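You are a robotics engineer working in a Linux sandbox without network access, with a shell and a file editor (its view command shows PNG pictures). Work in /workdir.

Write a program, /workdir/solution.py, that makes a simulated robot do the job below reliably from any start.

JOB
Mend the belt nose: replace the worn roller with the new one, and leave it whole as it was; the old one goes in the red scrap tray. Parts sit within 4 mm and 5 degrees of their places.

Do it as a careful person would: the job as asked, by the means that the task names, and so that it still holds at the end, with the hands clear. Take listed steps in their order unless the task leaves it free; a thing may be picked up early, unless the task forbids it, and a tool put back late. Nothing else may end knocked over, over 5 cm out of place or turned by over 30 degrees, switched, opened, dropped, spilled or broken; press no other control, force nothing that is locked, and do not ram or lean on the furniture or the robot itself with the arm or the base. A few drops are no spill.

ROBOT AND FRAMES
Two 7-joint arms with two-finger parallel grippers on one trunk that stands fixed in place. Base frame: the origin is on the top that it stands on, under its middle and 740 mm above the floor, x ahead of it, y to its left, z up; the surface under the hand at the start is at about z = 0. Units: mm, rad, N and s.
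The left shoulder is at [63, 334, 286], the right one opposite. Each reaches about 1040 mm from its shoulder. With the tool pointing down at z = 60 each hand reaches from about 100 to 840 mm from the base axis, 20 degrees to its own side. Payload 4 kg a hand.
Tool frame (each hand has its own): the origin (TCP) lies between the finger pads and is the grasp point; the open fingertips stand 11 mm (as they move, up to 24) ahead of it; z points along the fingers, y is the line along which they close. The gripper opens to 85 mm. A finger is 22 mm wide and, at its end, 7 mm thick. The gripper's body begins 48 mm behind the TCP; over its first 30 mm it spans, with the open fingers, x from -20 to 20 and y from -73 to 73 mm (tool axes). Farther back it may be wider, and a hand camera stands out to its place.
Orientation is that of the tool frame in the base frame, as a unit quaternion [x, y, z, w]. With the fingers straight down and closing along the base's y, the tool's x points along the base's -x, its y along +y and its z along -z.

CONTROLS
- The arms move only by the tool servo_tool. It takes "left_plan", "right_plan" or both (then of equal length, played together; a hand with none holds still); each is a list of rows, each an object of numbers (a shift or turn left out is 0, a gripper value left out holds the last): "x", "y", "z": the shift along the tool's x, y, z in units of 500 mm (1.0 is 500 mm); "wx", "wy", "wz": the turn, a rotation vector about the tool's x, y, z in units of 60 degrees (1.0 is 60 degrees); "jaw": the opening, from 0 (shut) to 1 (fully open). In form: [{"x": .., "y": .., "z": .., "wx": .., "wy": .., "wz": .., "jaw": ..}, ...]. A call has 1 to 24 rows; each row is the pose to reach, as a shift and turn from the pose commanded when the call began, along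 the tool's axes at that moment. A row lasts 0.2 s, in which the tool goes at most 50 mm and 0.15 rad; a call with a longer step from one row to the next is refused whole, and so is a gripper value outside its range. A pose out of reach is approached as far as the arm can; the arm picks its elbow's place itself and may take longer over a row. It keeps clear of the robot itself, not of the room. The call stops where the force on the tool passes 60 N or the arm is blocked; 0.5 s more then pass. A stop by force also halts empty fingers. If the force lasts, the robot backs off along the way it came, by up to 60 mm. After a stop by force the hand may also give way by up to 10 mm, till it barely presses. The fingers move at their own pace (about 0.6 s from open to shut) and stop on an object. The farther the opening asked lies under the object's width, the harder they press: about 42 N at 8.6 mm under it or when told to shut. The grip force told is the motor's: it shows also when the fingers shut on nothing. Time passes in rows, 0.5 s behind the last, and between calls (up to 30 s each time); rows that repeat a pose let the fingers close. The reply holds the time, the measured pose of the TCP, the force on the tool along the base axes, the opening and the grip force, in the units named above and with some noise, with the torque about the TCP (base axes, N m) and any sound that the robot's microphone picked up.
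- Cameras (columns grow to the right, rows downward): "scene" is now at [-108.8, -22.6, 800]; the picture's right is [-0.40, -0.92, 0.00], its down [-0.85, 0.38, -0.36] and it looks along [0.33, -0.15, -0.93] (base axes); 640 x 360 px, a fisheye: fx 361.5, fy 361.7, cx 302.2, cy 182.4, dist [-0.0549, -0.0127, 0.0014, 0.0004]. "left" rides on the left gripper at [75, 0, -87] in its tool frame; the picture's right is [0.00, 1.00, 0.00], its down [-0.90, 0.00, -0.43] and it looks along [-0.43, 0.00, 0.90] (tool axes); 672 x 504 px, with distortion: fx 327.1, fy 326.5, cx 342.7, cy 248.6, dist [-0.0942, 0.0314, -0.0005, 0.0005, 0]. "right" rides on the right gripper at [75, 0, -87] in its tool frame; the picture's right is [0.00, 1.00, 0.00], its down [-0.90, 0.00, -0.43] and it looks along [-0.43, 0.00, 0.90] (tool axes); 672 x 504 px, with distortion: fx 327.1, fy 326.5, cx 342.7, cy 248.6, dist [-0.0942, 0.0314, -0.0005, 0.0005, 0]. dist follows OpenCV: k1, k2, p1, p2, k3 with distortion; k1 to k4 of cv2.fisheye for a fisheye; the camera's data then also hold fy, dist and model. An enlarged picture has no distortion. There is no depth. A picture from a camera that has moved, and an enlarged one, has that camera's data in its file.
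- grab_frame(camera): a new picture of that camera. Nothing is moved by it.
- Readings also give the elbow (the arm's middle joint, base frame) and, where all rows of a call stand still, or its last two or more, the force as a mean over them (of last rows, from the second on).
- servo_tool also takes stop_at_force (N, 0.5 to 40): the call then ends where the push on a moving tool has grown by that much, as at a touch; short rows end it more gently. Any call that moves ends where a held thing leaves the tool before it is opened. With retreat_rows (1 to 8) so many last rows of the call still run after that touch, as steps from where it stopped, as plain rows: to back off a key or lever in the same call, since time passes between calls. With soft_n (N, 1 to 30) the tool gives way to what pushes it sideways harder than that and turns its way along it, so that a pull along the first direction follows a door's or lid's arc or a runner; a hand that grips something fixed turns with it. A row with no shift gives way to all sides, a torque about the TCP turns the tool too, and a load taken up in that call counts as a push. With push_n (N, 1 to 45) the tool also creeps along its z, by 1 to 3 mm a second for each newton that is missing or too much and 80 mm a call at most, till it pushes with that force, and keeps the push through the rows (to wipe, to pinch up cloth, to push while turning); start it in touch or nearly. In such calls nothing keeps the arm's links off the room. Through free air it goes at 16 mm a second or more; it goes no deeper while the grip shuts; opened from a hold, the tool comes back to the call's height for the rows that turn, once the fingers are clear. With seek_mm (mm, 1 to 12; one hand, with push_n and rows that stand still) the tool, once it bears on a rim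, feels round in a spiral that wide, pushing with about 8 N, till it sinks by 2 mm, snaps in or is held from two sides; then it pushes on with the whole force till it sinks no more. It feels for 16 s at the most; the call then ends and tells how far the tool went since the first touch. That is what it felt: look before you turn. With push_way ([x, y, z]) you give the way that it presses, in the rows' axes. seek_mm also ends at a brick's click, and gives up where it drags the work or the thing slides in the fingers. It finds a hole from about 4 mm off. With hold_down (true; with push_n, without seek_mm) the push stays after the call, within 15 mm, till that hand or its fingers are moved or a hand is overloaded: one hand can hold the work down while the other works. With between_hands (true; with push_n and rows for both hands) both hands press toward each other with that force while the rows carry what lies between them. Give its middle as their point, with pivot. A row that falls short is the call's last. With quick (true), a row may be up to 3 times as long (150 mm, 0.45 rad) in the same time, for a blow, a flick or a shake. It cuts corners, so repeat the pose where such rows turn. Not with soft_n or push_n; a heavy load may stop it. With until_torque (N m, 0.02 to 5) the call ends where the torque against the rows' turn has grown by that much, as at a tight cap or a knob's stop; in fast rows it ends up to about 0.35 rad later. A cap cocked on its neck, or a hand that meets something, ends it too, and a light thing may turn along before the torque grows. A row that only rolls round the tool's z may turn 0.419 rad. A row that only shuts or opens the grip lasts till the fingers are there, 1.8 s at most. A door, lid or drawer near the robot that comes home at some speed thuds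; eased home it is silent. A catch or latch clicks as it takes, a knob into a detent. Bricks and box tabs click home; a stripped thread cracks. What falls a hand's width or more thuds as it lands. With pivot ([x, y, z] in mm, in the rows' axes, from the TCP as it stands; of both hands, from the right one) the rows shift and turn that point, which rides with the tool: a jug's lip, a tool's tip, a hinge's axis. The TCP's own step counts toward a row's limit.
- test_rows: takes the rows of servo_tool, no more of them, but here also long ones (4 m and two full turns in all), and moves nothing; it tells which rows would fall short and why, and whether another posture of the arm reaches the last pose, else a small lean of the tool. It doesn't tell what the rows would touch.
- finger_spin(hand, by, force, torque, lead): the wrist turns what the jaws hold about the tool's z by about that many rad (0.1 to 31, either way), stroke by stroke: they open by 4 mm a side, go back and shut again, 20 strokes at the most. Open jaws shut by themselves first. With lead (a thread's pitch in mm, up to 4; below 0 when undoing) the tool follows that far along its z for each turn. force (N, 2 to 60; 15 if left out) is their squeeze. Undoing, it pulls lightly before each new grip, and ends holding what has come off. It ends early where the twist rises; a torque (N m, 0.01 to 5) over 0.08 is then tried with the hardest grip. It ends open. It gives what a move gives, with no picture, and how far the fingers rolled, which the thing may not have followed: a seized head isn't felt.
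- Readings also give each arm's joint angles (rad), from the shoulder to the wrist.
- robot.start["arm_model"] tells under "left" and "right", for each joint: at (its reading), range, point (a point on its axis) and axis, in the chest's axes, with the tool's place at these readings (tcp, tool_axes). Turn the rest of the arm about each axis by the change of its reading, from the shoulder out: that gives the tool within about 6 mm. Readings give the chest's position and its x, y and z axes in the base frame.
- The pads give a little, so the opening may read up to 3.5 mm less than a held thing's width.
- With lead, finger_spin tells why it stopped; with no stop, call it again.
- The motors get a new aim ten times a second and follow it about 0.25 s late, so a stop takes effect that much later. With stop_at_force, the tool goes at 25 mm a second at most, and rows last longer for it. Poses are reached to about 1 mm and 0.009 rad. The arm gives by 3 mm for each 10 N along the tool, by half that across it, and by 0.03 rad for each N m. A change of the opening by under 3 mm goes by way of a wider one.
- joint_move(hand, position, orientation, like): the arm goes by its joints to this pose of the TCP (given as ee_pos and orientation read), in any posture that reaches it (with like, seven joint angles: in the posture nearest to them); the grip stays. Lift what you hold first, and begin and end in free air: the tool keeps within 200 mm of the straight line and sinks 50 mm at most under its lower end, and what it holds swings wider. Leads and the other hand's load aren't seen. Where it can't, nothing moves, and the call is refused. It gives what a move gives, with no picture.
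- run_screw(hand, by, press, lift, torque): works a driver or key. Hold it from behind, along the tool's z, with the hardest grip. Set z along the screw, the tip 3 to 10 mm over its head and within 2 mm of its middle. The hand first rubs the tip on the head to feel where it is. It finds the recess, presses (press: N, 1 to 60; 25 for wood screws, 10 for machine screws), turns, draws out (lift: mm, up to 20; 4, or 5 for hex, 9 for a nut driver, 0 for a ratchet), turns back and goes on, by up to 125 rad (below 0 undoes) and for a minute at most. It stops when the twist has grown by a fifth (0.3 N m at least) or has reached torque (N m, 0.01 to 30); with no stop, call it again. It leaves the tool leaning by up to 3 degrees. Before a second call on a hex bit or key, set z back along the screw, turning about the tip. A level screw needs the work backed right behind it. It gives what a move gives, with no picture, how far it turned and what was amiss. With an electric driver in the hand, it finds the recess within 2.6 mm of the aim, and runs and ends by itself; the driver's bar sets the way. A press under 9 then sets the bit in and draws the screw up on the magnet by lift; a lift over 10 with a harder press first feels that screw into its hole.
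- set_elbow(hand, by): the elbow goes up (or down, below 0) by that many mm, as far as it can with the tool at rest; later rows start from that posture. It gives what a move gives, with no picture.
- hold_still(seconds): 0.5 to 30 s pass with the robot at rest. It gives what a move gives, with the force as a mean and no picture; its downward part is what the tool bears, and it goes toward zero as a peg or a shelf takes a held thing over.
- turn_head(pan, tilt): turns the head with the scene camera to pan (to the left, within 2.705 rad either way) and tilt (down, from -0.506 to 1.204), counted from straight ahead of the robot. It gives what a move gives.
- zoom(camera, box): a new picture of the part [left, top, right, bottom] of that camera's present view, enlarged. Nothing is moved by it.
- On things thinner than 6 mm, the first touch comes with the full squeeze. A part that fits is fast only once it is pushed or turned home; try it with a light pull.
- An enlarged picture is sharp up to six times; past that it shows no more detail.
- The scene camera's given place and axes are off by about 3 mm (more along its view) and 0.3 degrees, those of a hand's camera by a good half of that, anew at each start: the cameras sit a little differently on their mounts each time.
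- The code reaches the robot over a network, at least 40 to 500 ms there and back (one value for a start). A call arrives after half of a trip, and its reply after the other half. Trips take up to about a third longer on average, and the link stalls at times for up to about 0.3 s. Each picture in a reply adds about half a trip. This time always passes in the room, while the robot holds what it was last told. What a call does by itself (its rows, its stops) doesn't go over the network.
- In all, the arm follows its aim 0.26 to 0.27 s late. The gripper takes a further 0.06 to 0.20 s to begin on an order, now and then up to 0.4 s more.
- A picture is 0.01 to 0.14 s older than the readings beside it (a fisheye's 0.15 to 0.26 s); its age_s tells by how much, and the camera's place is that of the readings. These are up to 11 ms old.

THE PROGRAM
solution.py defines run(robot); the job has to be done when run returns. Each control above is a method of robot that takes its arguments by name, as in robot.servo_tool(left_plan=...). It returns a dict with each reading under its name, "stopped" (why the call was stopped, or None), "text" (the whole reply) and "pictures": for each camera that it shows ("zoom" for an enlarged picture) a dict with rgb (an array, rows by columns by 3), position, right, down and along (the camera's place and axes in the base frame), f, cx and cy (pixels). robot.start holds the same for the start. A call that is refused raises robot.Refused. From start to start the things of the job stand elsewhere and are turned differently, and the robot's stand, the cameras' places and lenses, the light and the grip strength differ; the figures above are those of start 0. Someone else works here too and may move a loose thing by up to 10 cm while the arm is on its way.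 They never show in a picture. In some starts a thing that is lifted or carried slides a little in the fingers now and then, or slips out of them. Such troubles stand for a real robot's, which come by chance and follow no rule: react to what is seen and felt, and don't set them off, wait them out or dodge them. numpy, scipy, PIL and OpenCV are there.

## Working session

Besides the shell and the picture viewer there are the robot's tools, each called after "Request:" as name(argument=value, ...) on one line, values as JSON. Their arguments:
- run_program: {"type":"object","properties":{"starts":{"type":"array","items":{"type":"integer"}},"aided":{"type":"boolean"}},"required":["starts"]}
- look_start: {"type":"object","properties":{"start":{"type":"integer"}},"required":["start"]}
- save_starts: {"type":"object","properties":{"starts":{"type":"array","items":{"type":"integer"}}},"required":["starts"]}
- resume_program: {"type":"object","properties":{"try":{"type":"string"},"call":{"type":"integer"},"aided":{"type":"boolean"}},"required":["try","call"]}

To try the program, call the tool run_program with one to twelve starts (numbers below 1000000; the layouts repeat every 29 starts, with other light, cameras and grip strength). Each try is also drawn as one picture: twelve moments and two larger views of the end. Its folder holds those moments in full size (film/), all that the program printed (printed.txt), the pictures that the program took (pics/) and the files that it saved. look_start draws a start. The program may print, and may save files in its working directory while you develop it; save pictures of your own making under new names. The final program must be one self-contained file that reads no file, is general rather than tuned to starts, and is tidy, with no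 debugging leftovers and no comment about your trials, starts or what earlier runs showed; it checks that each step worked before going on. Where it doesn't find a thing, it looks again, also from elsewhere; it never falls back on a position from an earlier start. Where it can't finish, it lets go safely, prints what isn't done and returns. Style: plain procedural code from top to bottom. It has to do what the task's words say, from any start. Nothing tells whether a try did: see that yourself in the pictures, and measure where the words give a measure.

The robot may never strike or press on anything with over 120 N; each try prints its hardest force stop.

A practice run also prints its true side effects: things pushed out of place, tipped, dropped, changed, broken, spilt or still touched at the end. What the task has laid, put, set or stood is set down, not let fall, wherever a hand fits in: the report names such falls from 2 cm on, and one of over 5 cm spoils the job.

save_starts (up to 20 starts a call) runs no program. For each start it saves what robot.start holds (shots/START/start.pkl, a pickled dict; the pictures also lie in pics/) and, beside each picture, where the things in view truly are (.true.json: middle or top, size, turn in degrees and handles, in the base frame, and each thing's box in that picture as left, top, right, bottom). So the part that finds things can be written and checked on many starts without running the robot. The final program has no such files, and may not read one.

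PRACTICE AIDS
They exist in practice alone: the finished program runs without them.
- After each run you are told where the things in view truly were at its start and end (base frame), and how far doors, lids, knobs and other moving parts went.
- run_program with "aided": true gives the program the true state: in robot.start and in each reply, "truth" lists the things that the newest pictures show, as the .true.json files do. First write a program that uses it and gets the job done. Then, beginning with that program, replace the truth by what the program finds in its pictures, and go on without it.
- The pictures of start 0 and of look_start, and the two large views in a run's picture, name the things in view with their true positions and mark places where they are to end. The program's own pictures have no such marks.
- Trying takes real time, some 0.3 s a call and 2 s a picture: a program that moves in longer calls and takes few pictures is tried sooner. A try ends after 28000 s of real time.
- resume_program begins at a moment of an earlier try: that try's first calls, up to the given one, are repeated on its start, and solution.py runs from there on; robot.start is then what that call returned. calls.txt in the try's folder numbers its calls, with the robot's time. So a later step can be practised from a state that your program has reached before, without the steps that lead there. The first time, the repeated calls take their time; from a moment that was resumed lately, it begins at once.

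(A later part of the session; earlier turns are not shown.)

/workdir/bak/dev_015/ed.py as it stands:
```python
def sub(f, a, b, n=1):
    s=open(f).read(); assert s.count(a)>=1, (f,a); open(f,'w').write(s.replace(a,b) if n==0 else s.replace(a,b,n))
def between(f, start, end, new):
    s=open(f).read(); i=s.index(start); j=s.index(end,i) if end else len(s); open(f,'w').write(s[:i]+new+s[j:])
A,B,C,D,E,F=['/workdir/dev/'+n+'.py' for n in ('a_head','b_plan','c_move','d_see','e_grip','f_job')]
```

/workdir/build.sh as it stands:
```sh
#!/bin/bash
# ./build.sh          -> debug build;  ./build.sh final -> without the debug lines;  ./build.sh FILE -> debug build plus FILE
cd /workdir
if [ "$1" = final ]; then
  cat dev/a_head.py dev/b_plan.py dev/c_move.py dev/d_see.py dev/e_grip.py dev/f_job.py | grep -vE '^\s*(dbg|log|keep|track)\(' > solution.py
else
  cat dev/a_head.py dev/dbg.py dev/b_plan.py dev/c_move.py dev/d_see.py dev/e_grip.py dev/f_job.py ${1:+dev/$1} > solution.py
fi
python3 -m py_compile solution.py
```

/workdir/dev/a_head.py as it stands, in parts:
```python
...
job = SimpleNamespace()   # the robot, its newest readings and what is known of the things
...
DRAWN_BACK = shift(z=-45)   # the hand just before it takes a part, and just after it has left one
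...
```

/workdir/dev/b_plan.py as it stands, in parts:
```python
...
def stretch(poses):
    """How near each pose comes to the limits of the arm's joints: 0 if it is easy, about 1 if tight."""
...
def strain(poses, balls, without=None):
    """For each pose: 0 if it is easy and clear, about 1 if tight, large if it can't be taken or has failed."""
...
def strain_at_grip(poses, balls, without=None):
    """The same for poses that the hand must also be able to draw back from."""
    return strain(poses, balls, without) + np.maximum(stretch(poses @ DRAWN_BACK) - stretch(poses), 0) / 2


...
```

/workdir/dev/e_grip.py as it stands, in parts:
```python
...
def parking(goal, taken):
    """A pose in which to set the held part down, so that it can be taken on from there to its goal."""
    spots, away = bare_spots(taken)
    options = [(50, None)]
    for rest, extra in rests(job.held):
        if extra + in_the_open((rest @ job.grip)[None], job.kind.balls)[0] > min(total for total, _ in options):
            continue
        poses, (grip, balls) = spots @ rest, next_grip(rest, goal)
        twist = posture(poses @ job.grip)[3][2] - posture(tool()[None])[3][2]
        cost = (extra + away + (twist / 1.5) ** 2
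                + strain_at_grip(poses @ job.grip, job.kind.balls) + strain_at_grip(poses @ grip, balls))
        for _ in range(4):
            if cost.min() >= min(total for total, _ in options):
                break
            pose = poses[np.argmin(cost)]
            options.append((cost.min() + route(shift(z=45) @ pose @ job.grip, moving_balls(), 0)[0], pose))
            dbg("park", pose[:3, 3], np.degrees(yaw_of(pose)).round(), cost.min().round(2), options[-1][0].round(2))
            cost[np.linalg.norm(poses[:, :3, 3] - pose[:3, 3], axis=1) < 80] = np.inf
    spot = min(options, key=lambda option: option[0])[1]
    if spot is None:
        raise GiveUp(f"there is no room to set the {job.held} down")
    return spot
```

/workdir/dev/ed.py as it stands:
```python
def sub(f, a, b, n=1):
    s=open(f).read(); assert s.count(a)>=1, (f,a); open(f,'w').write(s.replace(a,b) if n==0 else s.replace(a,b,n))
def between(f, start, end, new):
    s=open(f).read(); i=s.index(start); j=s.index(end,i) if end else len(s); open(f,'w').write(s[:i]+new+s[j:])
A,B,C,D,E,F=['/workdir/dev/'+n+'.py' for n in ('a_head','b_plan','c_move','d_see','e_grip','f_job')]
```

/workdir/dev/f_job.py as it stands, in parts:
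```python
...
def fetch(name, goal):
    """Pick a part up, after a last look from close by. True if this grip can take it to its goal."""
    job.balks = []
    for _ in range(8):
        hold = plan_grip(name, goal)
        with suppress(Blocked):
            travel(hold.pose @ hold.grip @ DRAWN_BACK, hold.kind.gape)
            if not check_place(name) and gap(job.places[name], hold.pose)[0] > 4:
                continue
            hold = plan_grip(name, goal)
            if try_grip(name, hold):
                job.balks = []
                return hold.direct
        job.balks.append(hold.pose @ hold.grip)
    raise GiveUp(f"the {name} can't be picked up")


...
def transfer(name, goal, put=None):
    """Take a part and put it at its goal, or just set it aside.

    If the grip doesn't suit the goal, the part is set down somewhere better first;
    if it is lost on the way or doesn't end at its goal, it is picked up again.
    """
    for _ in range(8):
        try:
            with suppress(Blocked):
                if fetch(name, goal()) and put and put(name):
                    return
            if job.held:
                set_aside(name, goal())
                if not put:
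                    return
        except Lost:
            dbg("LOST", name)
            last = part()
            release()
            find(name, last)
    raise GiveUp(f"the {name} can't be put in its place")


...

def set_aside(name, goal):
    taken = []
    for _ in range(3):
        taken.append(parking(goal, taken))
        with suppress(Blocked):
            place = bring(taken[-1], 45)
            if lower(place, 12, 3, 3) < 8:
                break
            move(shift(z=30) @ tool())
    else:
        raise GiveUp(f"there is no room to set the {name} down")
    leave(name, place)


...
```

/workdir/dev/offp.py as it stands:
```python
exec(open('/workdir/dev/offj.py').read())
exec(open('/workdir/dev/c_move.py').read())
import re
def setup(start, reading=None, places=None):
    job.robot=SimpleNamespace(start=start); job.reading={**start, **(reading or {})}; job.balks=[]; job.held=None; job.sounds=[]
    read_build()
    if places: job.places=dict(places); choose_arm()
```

```bash
cd /workdir; python3 - <<'E'
exec(open('dev/ed.py').read())
sub(B,"    return strain(poses, balls, without) + np.maximum(stretch(poses @ DRAWN_BACK) - stretch(poses), 0) / 2","    return np.maximum(strain(poses, balls, without), strain(poses @ DRAWN_BACK, balls, without))")
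sub(E,'''        cost = (extra + away + (twist / 1.5) ** 2
                + strain_at_grip(poses @ job.grip, job.kind.balls) + strain_at_grip(poses @ grip, balls))
''','''        cost = extra + away + (twist / 1.5) ** 2
        likely = np.argsort(cost + stretch(poses @ job.grip) + 2 * stretch(poses @ grip))[:3000]
        poses, cost = poses[likely], cost[likely]
        cost += strain_at_grip(poses @ job.grip, job.kind.balls) + 2 * strain_at_grip(poses @ grip, balls)
''')
sub(E,"[:7000]","[:12000]")
sub(F,'''    for _ in range(8):
        try:
            with suppress''','''    taken = []
    for _ in range(8):
        try:
            with suppress''')
sub(F,"set_aside(name, goal())","set_aside(name, goal(), taken)")
sub(F,'''def set_aside(name, goal):
    taken = []
''','''def set_aside(name, goal, taken):
    """Set the held part down on the table, in a spot that it hasn't had before."""
''')
E
./build.sh; time OMP_NUM_THREADS=1 python3 dev/bench.py '[31,34,71,77,87,93,97,99,80,116,56,86,26]+list(range(120,160))'
```

```text
31 L1 far clip [ 409. -306.] yaw -7.0 tilt 101.0 ok grips 2 peak 0.0 cpu 7 parks [ 609. -506. 0.] [ 281. -401. 54.]
34 L4 far clip [ 279. -154.] yaw -125.0 tilt 101.0 ok grips 2 peak 18.8 cpu 16 parks [ 319. -234. 0.] [ 281. -401. 54.]
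71 L11 far clip [343. 434.] yaw -40.0 tilt 101.0 ok grips 3 peak 0.1 cpu 10 parks [523. 634. 13.] [623. 674. 0.] [282. 401. 54.]
77 L2 near clip [ 227. -189.] yaw 130.0 tilt 0.0 ok grips 1 peak 29.9 cpu 3 parks [ 94. -214. 54.]
87 L12 near clip [ 120. -149.] yaw 174.0 tilt 101.0 ok grips 3 peak 0.2 cpu 12 parks [ 540. -569. 13.] [ 640. -589. 0.] [ 94. -214. 54.]
93 L3 far clip [ 281. -271.] yaw -84.0 tilt 101.0 ok grips 3 peak 0.2 cpu 12 parks [ 621. -411. 13.] [ 721. -371. 0.] [ 281. -401. 54.]
97 L7 far clip [ 391. -243.] yaw 16.0 tilt 101.0 ok grips 2 peak 0.1 cpu 7 parks [ 631. -583. 0.] [ 282. -401. 54.]
99 L9 far clip [ 367. -337.] yaw 141.0 tilt 101.0 ok grips 3 peak 0.3 cpu 11 parks [ 547. -577. 13.] [ 667. -577. 0.] [ 281. -401. 54.]
80 L5 near clip [ 165. -145.] yaw -91.0 tilt 101.0 ok grips 3 peak 0.2 cpu 13 parks [ 545. -545. 13.] [ 645. -585. 0.] [ 93. -214. 54.]
116 L11 near clip [111.  16.] yaw 169.0 tilt 101.0 ok grips 3 peak 3.3 cpu 26 parks [251. 56. 13.] [231. -24. 0.] [ 95. 214. 54.]
56 L11 near clip [-60. 112.] yaw 103.0 tilt 0.0 ok grips 2 peak 0.6 cpu 9 parks [240. 52. 0.] [ 95. 214. 54.]
86 L11 near clip [  8. 127.] yaw 47.0 tilt 0.0 ok grips 2 peak 4.3 cpu 7 parks [128. 47. 0.] [ 95. 214. 54.]
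26 L11 near clip [-61. 248.] yaw -103.0 tilt 0.0 ok grips 1 peak 0.0 cpu 2 parks [ 95. 214. 54.]
120 L0 far clip [ 289. -272.] yaw -6.0 tilt 101.0 ok grips 3 peak 0.1 cpu 13 parks [ 609. -352. 13.] [ 689. -432. 0.] [ 281. -401. 54.]
121 L1 far clip [ 361. -401.] yaw 77.0 tilt 101.0 ok grips 3 peak 4.1 cpu 11 parks [ 541. -521. 13.] [ 681. -561. 0.] [ 281. -401. 54.]
122 L2 far clip [ 300. -448.] yaw 57.0 tilt 101.0 ok grips 3 peak 0.1 cpu 11 parks [ 480. -648. 13.] [ 580. -688. 0.] [ 281. -401. 54.]
123 L3 far clip [ 282. -292.] yaw 67.0 tilt 101.0 ok grips 2 peak 0.0 cpu 7 parks [ 682. -372. 0.] [ 281. -401. 54.]
124 L4 far clip [ 339. -396.] yaw -107.0 tilt 0.0 ok grips 1 peak 0.0 cpu 2 parks [ 281. -401. 54.]
125 L5 far clip [ 116. -402.] yaw 65.0 tilt 101.0 ok grips 2 peak 0.0 cpu 9 parks [ 516. -622. 0.] [ 280. -401. 54.]
126 L6 far clip [ 364. -418.] yaw 45.0 tilt 0.0 ok grips 2 peak 0.0 cpu 6 parks [ 384. -338. 0.] [ 281. -401. 54.]
127 L7 far clip [ 254. -285.] yaw 131.0 tilt 0.0 ok grips 1 peak 0.0 cpu 2 parks [ 282. -401. 54.]
128 L8 far clip [ 365. -288.] yaw -176.0 tilt 101.0 ok grips 3 peak 0.3 cpu 11 parks [ 605. -468. 13.] [ 685. -568. 0.] [ 281. -401. 54.]
129 L9 far clip [ 466. -315.] yaw -132.0 tilt 0.0 ok grips 1 peak 5.2 cpu 2 parks [ 281. -401. 54.]
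130 L10 far clip [ 320. -255.] yaw -58.0 tilt 101.0 ok grips 3 peak 0.8 cpu 13 parks [ 640. -375. 13.] [ 680. -475. 0.] [ 280. -401. 54.]
131 L11 far clip [323. 163.] yaw 159.0 tilt 101.0 ok grips 3 peak 1.5 cpu 13 parks [583. 443. 13.] [523. 523. 0.] [282. 401. 54.]
132 L12 far clip [ 338. -264.] yaw -17.0 tilt 101.0 ok grips 3 peak 0.1 cpu 13 parks [ 598. -484. 13.] [ 638. -584. 0.] [ 281. -401. 54.]
133 L13 far clip [ 289. -471.] yaw -152.0 tilt 101.0 ok grips 3 peak 0.2 cpu 11 parks [ 509. -631. 13.] [ 549. -751. 0.] [ 281. -401. 54.]
134 L14 far clip [ 416. -251.] yaw 68.0 tilt 101.0 ok grips 3 peak 0.2 cpu 11 parks [ 576. -291. 13.] [ 616. -391. 0.] [ 280. -401. 54.]
135 L0 near clip [ 221. -202.] yaw 112.0 tilt 101.0 ok grips 3 peak 0.3 cpu 13 parks [ 581. -322. 13.] [ 581. -482. 0.] [ 94. -214. 54.]
136 L1 near clip [  26. -208.] yaw -124.0 tilt 101.0 ok grips 3 peak 31.5 cpu 34 parks [-74. 72. 0.] [ -94. -208. 0.] [ 95. -214. 54.]
137 L2 near clip [ 173. -149.] yaw 28.0 tilt 101.0 ok grips 2 peak 2.4 cpu 15 parks [ 533. -589. 0.] [ 94. -214. 54.]
138 L3 near clip [ 146. -116.] yaw -67.0 tilt 101.0 ok grips 3 peak 3.3 cpu 18 parks [ 586. -356. 13.] [ 686. -376. 0.] [ 94. -214. 54.]
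139 L4 near clip [  42. -184.] yaw 27.0 tilt 0.0 ok grips 2 peak 0.2 cpu 6 parks [ 162. -124. 0.] [ 94. -213. 54.]
140 L5 near clip [ 237. -264.] yaw 81.0 tilt 101.0 ok grips 2 peak 0.1 cpu 8 parks [ 557. -504. 0.] [ 93. -214. 54.]
141 L6 near clip [ 230. -194.] yaw 65.0 tilt 101.0 ok grips 2 peak 0.1 cpu 9 parks [ 550. -514. 0.] [ 94. -214. 54.]
142 L7 near clip [  17. -203.] yaw 126.0 tilt 101.0 ok grips 3 peak 0.1 cpu 10 parks [ 477. -643. 13.] [ 557. -563. 0.] [ 94. -214. 54.]
143 L8 near clip [ 233. -164.] yaw -124.0 tilt 0.0 ok grips 2 peak 0.1 cpu 6 parks [ 313. -224. 0.] [ 95. -214. 54.]
144 L9 near clip [ 173. -134.] yaw 24.0 tilt 0.0 ok grips 1 peak 0.8 cpu 2 parks [ 94. -213. 54.]
145 L10 near clip [ 133. -103.] yaw 151.0 tilt 0.0 ok grips 1 peak 0.0 cpu 2 parks [ 94. -213. 54.]
146 L11 near clip [64. 70.] yaw 30.0 tilt 101.0 ok grips 3 peak 3.1 cpu 25 parks [244. 50. 13.] [224. -30. 0.] [ 95. 214. 54.]
147 L12 near clip [ 206. -184.] yaw 145.0 tilt 101.0 ok grips 3 peak 0.1 cpu 11 parks [ 546. -564. 13.] [ 646. -584. 0.] [ 94. -214. 54.]
148 L13 near clip [ -21. -389.] yaw -139.0 tilt 101.0 FAIL there is no room to set the near clip down grips 1 peak 4.3 cpu 19 parks 
149 L14 near clip [ 114. -149.] yaw -145.0 tilt 101.0 ok grips 3 peak 0.2 cpu 16 parks [ 574. -309. 13.] [ 574. -489. 0.] [ 94. -213. 54.]
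150 L0 far clip [ 419. -294.] yaw 121.0 tilt 101.0 ok grips 3 peak 0.3 cpu 10 parks [ 619. -454. 13.] [ 699. -374. 0.] [ 281. -401. 54.]
151 L1 far clip [ 331. -373.] yaw 157.0 tilt 101.0 ok grips 3 peak 0.3 cpu 9 parks [ 531. -553. 13.] [ 651. -553. 0.] [ 281. -401. 54.]
152 L2 far clip [ 327. -426.] yaw 34.0 tilt 0.0 ok grips 1 peak 0.2 cpu 2 parks [ 281. -401. 54.]
153 L3 far clip [ 271. -280.] yaw -151.0 tilt 0.0 ok grips 1 peak 3.9 cpu 2 parks [ 281. -401. 54.]
154 L4 far clip [ 333. -327.] yaw -36.0 tilt 101.0 ok grips 3 peak 0.1 cpu 11 parks [ 613. -447. 13.] [ 713. -427. 0.] [ 281. -401. 54.]
155 L5 far clip [ 355. -322.] yaw 126.0 tilt 101.0 ok grips 3 peak 0.3 cpu 11 parks [ 535. -542. 13.] [ 635. -582. 0.] [ 280. -401. 54.]
156 L6 far clip [ 354. -401.] yaw 26.0 tilt 101.0 ok grips 3 peak 0.4 cpu 11 parks [ 614. -421. 13.] [ 714. -441. 0.] [ 281. -401. 54.]
157 L7 far clip [ 387. -370.] yaw -45.0 tilt 0.0 ok grips 1 peak 0.0 cpu 2 parks [ 282. -401. 54.]
158 L8 far clip [ 241. -244.] yaw -74.0 tilt 0.0 ok grips 1 peak 0.0 cpu 2 parks [ 281. -401. 54.]
159 L9 far clip [ 367. -402.] yaw -39.0 tilt 0.0 ok grips 1 peak 0.0 cpu 2 parks [ 281. -401. 54.]
real	4m29.000s
user	8m49.957s
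sys	0m0.421s
```

```bash
cd /workdir && ls && cat build.sh && wc -l dev/*.py solution.py
```

```text
__pycache__
bak
build.sh
dev
ev.sh
lg.sh
mont.py
pics
runs
shots
show.sh
solution.py
start0
sum.sh
#!/bin/bash
# ./build.sh          -> debug build;  ./build.sh final -> without the debug lines;  ./build.sh FILE -> debug build plus FILE
cd /workdir
if [ "$1" = final ]; then
  cat dev/a_head.py dev/b_plan.py dev/c_move.py dev/d_see.py dev/e_grip.py dev/f_job.py | grep -vE '^\s*(dbg|log|keep|track)\(' > solution.py
else
  cat dev/a_head.py dev/dbg.py dev/b_plan.py dev/c_move.py dev/d_see.py dev/e_grip.py dev/f_job.py ${1:+dev/$1} > solution.py
fi
python3 -m py_compile solution.py
   100 dev/a_head.py
   221 dev/b_plan.py
    53 dev/bench.py
    98 dev/c_move.py
   423 dev/d_see.py
    51 dev/dbg.py
    18 dev/e1.py
    30 dev/e2.py
    63 dev/e3.py
    12 dev/e4.py
   157 dev/e_grip.py
     5 dev/ed.py
   374 dev/f_job.py
    28 dev/kin.py
    61 dev/lib0.py
    36 dev/off.py
     6 dev/offj.py
     7 dev/offp.py
    21 dev/pic.py
    11 dev/refit.py
    13 dev/show.py
    19 dev/t_drop.py
   100 dev/t_job.py
    37 dev/t_rows.py
    32 dev/tfit.py
    17 dev/tsurvey.py
  1424 solution.py
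  3417 total
```

```bash
cd /workdir && cat dev/a_head.py dev/dbg.py dev/b_plan.py
```

```text
"""Mend the belt nose: clips off, worn roller into the scrap tray, new roller in, clips on.

The arm that stands next to the nose does all the work, leaning its hand where the
work lies too close to its shoulder. Poses are 4x4 matrices in the base frame, in mm.
"""
import re
from contextlib import suppress
from functools import partial
from itertools import chain, product
from types import SimpleNamespace

import cv2
import numpy as np
from scipy.ndimage import gaussian_filter1d, maximum_filter1d
from scipy.optimize import differential_evolution, least_squares
from scipy.spatial import ConvexHull
from scipy.spatial.transform import Rotation

# Parts. A roller's frame has x along its axis; a clip's frame lies in the middle of its
# mouth, with x along its long side; the nose's frame lies on the table, x along the roller.
RADIUS, BODY, TIP, BEARING = 18.0, 118.0, 134.0, 13.0
AXLE_Z, CRADLE_Z = 40.0, 30.0
POST_X, CLIP_Z = 132.25, 54.0
CAP, TAB = (24.5, 10.5, 0.0, 16.0), (16.0, 7.0, 16.0, 34.0)   # half x, half y, foot, top
NOSE, CRADLE = (158.0, 46.0), (109.0, 35.0)                   # the plates' half sizes
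TRAY, TRAY_FLOOR, TRAY_RIM = (165.0, 50.0), 4.0, 30.0
LEAFLET = (210.0, 96.0, 265.0)                                # half width, half depth, ridge

UP = np.array([0.0, 0.0, 1.0])
FINGERS_DOWN = np.diag([1.0, -1.0, -1.0, 1.0])
HALF_TURN = np.diag([-1.0, -1.0, 1.0, 1.0])
ROLLERS = WORN, NEW = "worn roller", "new roller"
CLIPS = "far clip", "near clip"

job = SimpleNamespace()   # the robot, its newest readings and what is known of the things


class GiveUp(Exception):
    """The job can't be taken any further."""


class Blocked(GiveUp):
    """The hand can't get to a pose."""


class Lost(Exception):
    """The part has left the fingers."""


# ---------------------------------------------------------------- poses

def shift(x=0.0, y=0.0, z=0.0):
    pose = np.eye(4)
    pose[:3, 3] = x, y, z
    return pose


def turn(x=0.0, y=0.0, z=0.0):
    pose = np.eye(4)
    pose[:3, :3] = Rotation.from_rotvec([x, y, z]).as_matrix()
    return pose


def placed(x, y, z, yaw):
    return shift(x, y, z) @ turn(z=yaw)


def yaw_of(pose):
    return np.arctan2(pose[1, 0], pose[0, 0])


def wrap(angle, period=2 * np.pi):
    return (angle + period / 2) % period - period / 2


def apply(pose, points):
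    return np.asarray(points, float) @ pose[:3, :3].T + pose[:3, 3]


def gap(a, b):
    """Distance and angle between two poses."""
    return (np.linalg.norm(a[:3, 3] - b[:3, 3]),
            Rotation.from_matrix(a[:3, :3].T @ b[:3, :3]).magnitude())


DRAWN_BACK = shift(z=-45)   # the hand just before it takes a part, and just after it has left one
POSTS = {name: placed(x, 0, CLIP_Z, np.pi / 2) for name, x in zip(CLIPS, (POST_X, -POST_X))}
ON_ITS_SIDE = shift(z=13.0) @ turn(x=np.radians(101))   # a clip, on the edges of its cap and its tab
STEADY = np.array([UP, ON_ITS_SIDE[2, :3], (0.9, 0, -0.43), -UP])   # which way is up for a clip at rest


def straight(a, b, step=40.0, swing=0.12):
    """Poses from a (left out) to b on a straight line."""
    distance, angle = gap(a, b)
    count = max(1, int(np.ceil(max(distance / step, angle / swing))))
    spin = Rotation.from_matrix(a[:3, :3].T @ b[:3, :3]).as_rotvec()
    return [shift(*(b[:3, 3] - a[:3, 3]) * k) @ a @ turn(*spin * k)
            for k in np.arange(1, count + 1) / count]


import pickle
np.set_printoptions(precision=1, suppress=True, linewidth=170)
DBG = SimpleNamespace(n=0, last={}, truth=[])
def six(e): return np.append(e[:3, 3], np.degrees(Rotation.from_matrix(e[:3, :3]).as_rotvec()))
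def dbg(*a):
    with open('log.txt', 'a') as f: print("  #", *a, file=f)
def changes():
    out = []
    for t in DBG.last.pop('fresh', []):
        if 'centre' not in t: continue
        c = np.array(t['centre']); loc = apply(np.linalg.inv(tool()), c) if job.hand else c
        if job.held and np.linalg.norm(loc) < 60 and t['name'][-4:] == job.held[-4:]:
            if np.linalg.norm(loc - DBG.last.get('loc', 0)) > 1.6 or abs(t['tilt'] - DBG.last.get('tilt', 0)) > 3:
                out.append(f"[{t['name'][:4]} in hand {loc} tilt {t['tilt']}]"); DBG.last['loc'], DBG.last['tilt'] = loc, t['tilt']
        elif not any(n == t['name'] and np.linalg.norm(c - p) < 2.5 for n, p in DBG.last.get('seen', [])):
            out.append(f"[{t['name'][:4]} {c} {t['yaw']} {t['tilt']}]"); DBG.last.setdefault('seen', []).append((t['name'], c))
    return ' '.join(out)
def log(goal, options):
    r, h = job.reading, job.hand
    d, a = gap(tool(), goal)
    stop = r['stopped'] or ''
    if 'changed by as much' in stop: stop = 'TOUCH'
    with open('log.txt', 'a') as f:
        print(f"t={r['time']}", np.array(r[h + '_ee_pos']), f"e={d:.1f}/{a:.3f}", 'F', np.array(r[h + '_force']), 'w', r[h + '_gripper_width'], r[h + '_grip_force'],
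          options or '', [l for l in r['text'].split('\n') if l.startswith('heard')] or '', stop, changes(), file=f)
def true_pose(truth, name, near):
    ts = [t for t in truth if t['name'] == {'tray': 'scrap tray'}.get(name, 'keeper clip' if 'clip' in name else name)]
    if not ts: return None
    t = min(ts, key=lambda t: np.linalg.norm(near[:3, 3] - t['centre'])); c = t['centre']
    yaw = yaw_of(near) + wrap(np.radians(t['yaw'] + (0 if 'roller' in name else 90)) - yaw_of(near), np.pi)
    return placed(*c[:2], c[2] - (17 if 'clip' in name else 15 if name == 'tray' else 0), yaw)
def keep(tag, views, **more):
    DBG.n += 1
    small = lambda v: dict(camera=v.camera, lens={**v.lens, 'rgb': cv2.imencode('.jpg', v.lens['rgb'][..., ::-1], [1, 98, cv2.IMWRITE_JPEG_SAMPLING_FACTOR, 0x111111])[1]}, robot=v.robot, cast=job.cast[v.camera])
    pickle.dump(dict(tag=tag, views=[small(v) for v in views if v], truth=DBG.truth, tool=tool() if job.hand else None, time=job.reading['time'], held=job.held,
                     places=job.places, mounts=dict(job.mounts), **more), open(f'look{DBG.n:02d}_{tag.replace(" ", "_")}.pkl', 'wb'))
    if 'pose' in more:
        T = true_pose(DBG.truth, more['name'], more['pose'])
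        e = '' if T is None else f"ERR {six(np.linalg.inv(T) @ more['pose'])[[0, 1, 2, 5]]}"
        dbg(DBG.n, tag, 'held' if job.held == more['name'] else '', ''.join(v.camera[0] for v in views), 'd', six(np.linalg.inv(more['guess']) @ more['pose']), 'sup', (more['support'][:3] * 100).astype(int), 'fill', round(more['fill'], 2), e, changes())
def track(reply):
    DBG.last['fresh'] = reply.get('truth', [])
    for t in reply.get('truth', []):
        if 'centre' not in t: continue
        same = [o for o in DBG.truth if o['name'] == t['name']]
        if len(same) >= (2 if t['name'] == 'keeper clip' else 1):
            DBG.truth.remove(min(same, key=lambda o: np.linalg.norm(np.array(o['centre']) - t['centre'])))
        elif same and np.linalg.norm(np.array(same[0]['centre']) - t['centre']) < 5: DBG.truth.remove(same[0])
        DBG.truth.append(t)


# ---------------------------------------------------------------- reach and clearance

def read_build():
    """The arms' shoulders and link lengths, and where the hand cameras ride."""
    start = job.robot.start
    chest, axes = np.array(start["chest position"]), np.array(start["chest axes"])
    job.shoulders, job.roll_signs = {}, {}
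    for hand, model in start["arm_model"].items():
        joints = chest + np.array([*model["point"], model["tcp"]]) @ axes
        job.shoulders[hand] = np.append(joints[0, :2], joints[1, 2])
        job.links = np.linalg.norm(np.diff(joints[1::2], axis=0), axis=1)
        job.roll_signs[hand] = np.sign(np.dot(model["axis"][6], model["tool_axes"][2]))


def choose_arm():
    """Take the arm whose shoulder is nearest to the nose; the other one stays as it is."""
    nose = job.places["nose"][:3, 3]
    job.hand, idle = sorted(job.shoulders, key=lambda hand: np.linalg.norm(job.shoulders[hand] - nose))
    job.shoulder, job.home = job.shoulders[job.hand], tool()
    job.idle_joints = np.array([job.shoulders[idle] * [1, 1, 0], job.shoulders[idle], job.reading[idle + "_elbow"],
                                apply(tool(idle), [0, 0, -job.links[2]]), tool(idle)[:3, 3]])


def posture(poses):
    """Wrist, elbow, wrist distance and the three wrist angles, with the elbow on top."""
    upper, fore, hand = job.links
    wrist = poses[:, :3, 3] - hand * poses[:, :3, 2]
    line = wrist - job.shoulder
    span = np.linalg.norm(line, axis=1)
    out = line * [1, 1, 0] / np.linalg.norm(line[:, :2], axis=1)[:, None]
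    rise = np.arcsin(line[:, 2] / span) + np.arccos(
        np.clip((upper ** 2 + span ** 2 - fore ** 2) / (2 * upper * span), -1, 1))
    elbow = job.shoulder + upper * (np.cos(rise)[:, None] * out + np.sin(rise)[:, None] * UP)
    along = (wrist - elbow) / np.linalg.norm(wrist - elbow, axis=1)[:, None]
    across = np.cross(out, UP)
    seen = np.stack([np.cross(across, along), across, along], axis=1) @ poses[:, :3, :3]
    angles = (np.arctan2(-seen[:, 1, 2], -seen[:, 0, 2]), np.arccos(np.clip(seen[:, 2, 2], -1, 1)),
              np.arctan2(-seen[:, 2, 1], seen[:, 2, 0]))
    return wrist, elbow, span, angles


def fingertip(opening):
    """How far the fingertips stand ahead of the TCP."""
    return 24.2 - 57 + np.sqrt(57 ** 2 - (opening / 2 - 5) ** 2)


def hand_balls(opening):
    """The hand as balls (x, y, z, radius) in the tool frame."""
    pad, tip = opening / 2, fingertip(opening)
    pairs = [(8, pad + 4, tip - 3, 3.5), (-8, pad + 4, tip - 3, 3.5), (0, pad + 7, tip - 22, 11),
             (0, pad + 19, tip - 50, 15), (0, 50, -68, 22), (88, 14, -88, 10), (62, 14, -100, 12),
             (90, 12, -108, 14), (62, 28, -158, 26)]
    middle = [(0, 0, -72, 24), (0, 0, -115, 42), (0, 0, -170, 46), (0, 0, -235, 46),
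              (0, 0, -305, 52), (-52, 0, -105, 28)]
    return np.array(pairs + [(x, -y, z, r) for x, y, z, r in pairs] + middle, float)


def carried(pose, balls):
    return np.column_stack([apply(pose, balls[:, :3]), balls[:, 3]])


def moving_balls(jaw=0.0):
    """The hand and what it holds, with some room for sliding, as balls in the tool frame."""
    balls = hand_balls(max(jaw, opening()))
    if not job.held:
        return balls
    part = ([(x, 0, 0, RADIUS + 8) for x in np.linspace(10 - TIP, TIP - 10, 11)] if job.held in ROLLERS
            else [(x, 0, 10, 16) for x in (-15, 0, 15)] + [(0, 0, 22, 16)])
    return np.vstack([balls, carried(np.linalg.inv(job.grip), np.array(part))])


def robot_balls():
    """Both arms and hands, as they stand now, as balls in the base frame."""
    balls = []
    for hand, shoulder in job.shoulders.items():
        joints = np.array([shoulder * [1, 1, 0], shoulder, job.reading[hand + "_elbow"],
                           apply(tool(hand), [0, 0, -job.links[2]])])
        balls += [[*point, 48] for a, b in zip(joints, joints[1:]) for point in np.linspace(a, b, 12)]
        balls += list(carried(tool(hand), hand_balls(job.reading[hand + "_gripper_width"])))
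    return np.array(balls)


def rod(a, b, radius):
    """A solid is a box (pose, half sizes) rounded off by a radius."""
    a, b = np.asarray(a, float), np.asarray(b, float)
    spin = Rotation.align_vectors([b - a], [UP])[0].as_rotvec()
    return shift(*(a + b) / 2) @ turn(*spin), (0, 0, np.linalg.norm(b - a) / 2), radius


def bulk(name):
    """A thing as solids in its own frame, grown by the room it should be given."""
    if name in ROLLERS:
        return [(shift(), (TIP - 14, 0, 0), RADIUS)]
    if name in CLIPS:
        return [(shift(z=TAB[3] / 2), (*CAP[:2], TAB[3] / 2), 4)]
    if name == "nose":
        return [(shift(), (*NOSE, 6), 0)] + [(shift(x, 0, 31), (8, 21, 31), 3) for x in (-POST_X, POST_X)]
    if name == "cradle":
        return [(shift(), (*CRADLE, 6), 0)] + [(shift(x), (7, 22, 23), 2) for x in (-75, 75)]
    if name == "tray":
        return ([(shift(), (*TRAY, TRAY_FLOOR), 0)]
                + [(shift(0, side * (TRAY[1] - 2)), (TRAY[0], 2, TRAY_RIM), 2) for side in (-1, 1)]
                + [(shift(side * (TRAY[0] - 2)), (2, TRAY[1], TRAY_RIM), 2) for side in (-1, 1)])
    width, depth, height = LEAFLET
    return [(shift(0, side * depth / 2, height / 2) @ turn(x=side * np.arctan2(depth, height)),
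             (width, 0, np.hypot(depth, height) / 2), 18) for side in (-1, 1)]


def solids(without=None):
    """What the arm must keep clear of: the trunk, the other arm and the things on the table."""
    trunk = [rod((0, 0, 0), (0, 0, 35), 56), (shift(-18, 0, 95), (92, 30, 13), 8),
             rod((-8, 0, 100), (-160, 0, 750), 32)]
    return (trunk + [rod(a, b, 75) for a, b in zip(job.idle_joints, job.idle_joints[1:])]
            + [(pose @ local, half, radius) for name, pose in job.places.items() if name not in (without, job.held)
               for local, half, radius in bulk(name)])


def distance_to(solid, points):
    pose, half, radius = solid
    outside = np.abs((points - pose[:3, 3]) @ pose[:3, :3]) - half
    return (np.linalg.norm(np.maximum(outside, 0), axis=-1)
            + np.minimum(outside.max(axis=-1), 0) - radius)


def over(value, scale):
    return (np.maximum(value, 0) / scale) ** 2


def stretch(poses):
    """How near each pose comes to the limits of the arm's joints: 0 if it is easy, about 1 if tight."""
    wrist, _, span, (swivel, bend, roll) = posture(poses)
    x, y = (wrist - job.shoulder)[:, :2].T
    return (over(264 - span, 9) + over(248 - span, 1) + over(span - 700, 12)
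            + over(0.32 - bend, 0.15) + over(bend - 1.8, 0.1) + over(bend - 1.95, 0.02)
            + over(np.abs(swivel) - 1.0, 0.5) + over(np.abs(roll) - 2.4, 0.2) + over(np.abs(roll) - 2.85, 0.03)
            + over(80 - np.hypot(x, y), 20) + over(np.abs(np.arctan2(y, x)) - 2.5, 0.06))


def strain(poses, balls, without=None):
    """For each pose: 0 if it is easy and clear, about 1 if tight, large if it can't be taken or has failed."""
    poses = np.asarray(poses)
    wrist, elbow, _, _ = posture(poses)
    cost = stretch(poses)
    for balk in job.balks:
        cost += 20 * np.exp(-(((poses - balk) * [3, 3, 3, 0.03]) ** 2).sum(axis=(1, 2)))
    points = np.einsum("nij,mj->nmi", poses[:, :3, :3], balls[:, :3]) + poses[:, None, :3, 3]
    radii = balls[:, 3]
    cost += over(2 - (points[..., 2] - radii).min(axis=1), 1)
    column = rod(job.shoulder * [1, 1, 0], job.shoulder + 20 * UP, 54)
    cost += over(3 - (distance_to(column, points) - radii).min(axis=1), 4)
    forearm = np.stack([wrist + (elbow - wrist) * k for k in (0.25, 0.5, 0.75, 1.0)], axis=1)
    points, radii = np.concatenate([points, forearm], axis=1), np.append(radii, [50] * 4)
    for solid in solids(without):
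        cost += over(3 - (distance_to(solid, points) - radii).min(axis=1), 2)
    return cost


def strain_at_grip(poses, balls, without=None):
    """The same for poses that the hand must also be able to draw back from."""
    return np.maximum(strain(poses, balls, without), strain(poses @ DRAWN_BACK, balls, without))


def to_polar(pose, roll):
    """A pose as bearing, distance and height from the arm's foot, lean and wrist roll."""
    x, y = pose[:2, 3] - job.shoulder[:2]
    bearing = np.arctan2(y, x)
    local = turn(z=-bearing) @ pose
    axis = np.cross(-UP, local[:3, 2])
    lean = axis / max(np.linalg.norm(axis), 1e-9) * np.arccos(np.clip(-local[2, 2], -1, 1))
    twist = yaw_of(FINGERS_DOWN @ turn(*-lean) @ local)
    return np.array([bearing, np.hypot(x, y), pose[2, 3], lean[0], lean[1], roll + wrap(twist - roll)])


def from_polar(values):
    bearing, distance, height, lean_x, lean_y, twist = values.T
    poses = np.tile(np.eye(4), (len(values), 1, 1))
    poses[:, :3, :3] = (Rotation.from_rotvec(np.outer(bearing, UP))
                        * Rotation.from_rotvec(np.column_stack([lean_x, lean_y, 0 * height]))
                        * Rotation.from_rotvec(np.outer(-twist, UP))).as_matrix() @ FINGERS_DOWN[:3, :3]
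    poses[:, :3, 3] = np.column_stack([distance * np.cos(bearing), distance * np.sin(bearing), height])
    return shift(*job.shoulder[:2]) @ poses


def sweep(stops, step):
    """Poses, a step apart at most, that lead round the arm's foot through polar stops (the first left out)."""
    values = []
    for a, b in zip(stops, stops[1:]):
        change = 8 * np.diff(from_polar(np.linspace(a, b, 9))[:, :3], axis=0)
        length = max(np.linalg.norm(change[..., 3], axis=1).max(), 210 * np.linalg.norm(change[..., :3], axis=(1, 2)).max())
        values += list(np.linspace(a, b, 1 + int(np.ceil(length / step)))[1:])
    return from_polar(np.array(values or stops[-1:]))


def route(goal, balls, patience=400):
    """A short clear way from the present pose to a goal: its cost and poses.

    Plain ways (up, round and down) come first; if the best of them is tight, it is bent till it gets easier.
    """
    def consider(inner):
        poses = sweep([start, *inner, end], 15)
        if len(poses) / 15 < best.cost:
            costs = strain([tool(), *poses], balls)
            tight = max(0, costs.max() - max(costs[0], costs[-1]))
            cost = len(poses) / 15 + tight + np.log1p(costs.sum() / 20)
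            if cost < best.cost:
                best.cost, best.tight, best.inner = cost, tight, inner

    start = to_polar(tool(), job.roll_signs[job.hand] * job.reading[job.hand + "_joint angles"][6])
    end = to_polar(goal, posture(goal[None])[3][2][0])
    best, random = SimpleNamespace(cost=np.inf), np.random.default_rng(len(job.balks))
    asides = [(0, 0), (0, 35), (0, -35), (35 / start[1], 0), (-35 / start[1], 0)]
    for rise, (turned, out), bulge in product((0, 25, 50, 80, 120, 180, 260), asides, (0, -50, 50)):
        first, last = start + [turned, out, 0, 0, 0, turned], end.copy()
        first[2], last[2] = np.maximum([start[2], end[2]], min(start[2], end[2]) + rise)
        consider(np.array([first, (first + last) / 2 + [0, bulge, 0, 0, 0, 0], last]))
    for _ in range(patience):
        if best.tight > 1:
            bends = random.normal(size=(3, 6)) * (0.4, 100, 100, 0.5, 0.5, 0.8) * (random.random((3, 6)) < 0.3)
            consider(best.inner + bends * random.random() ** 2)
    dbg("route", round(best.cost, 2), round(best.tight, 2))
    return best.cost, sweep([start, *best.inner, end], 23 if job.held else 35)
```

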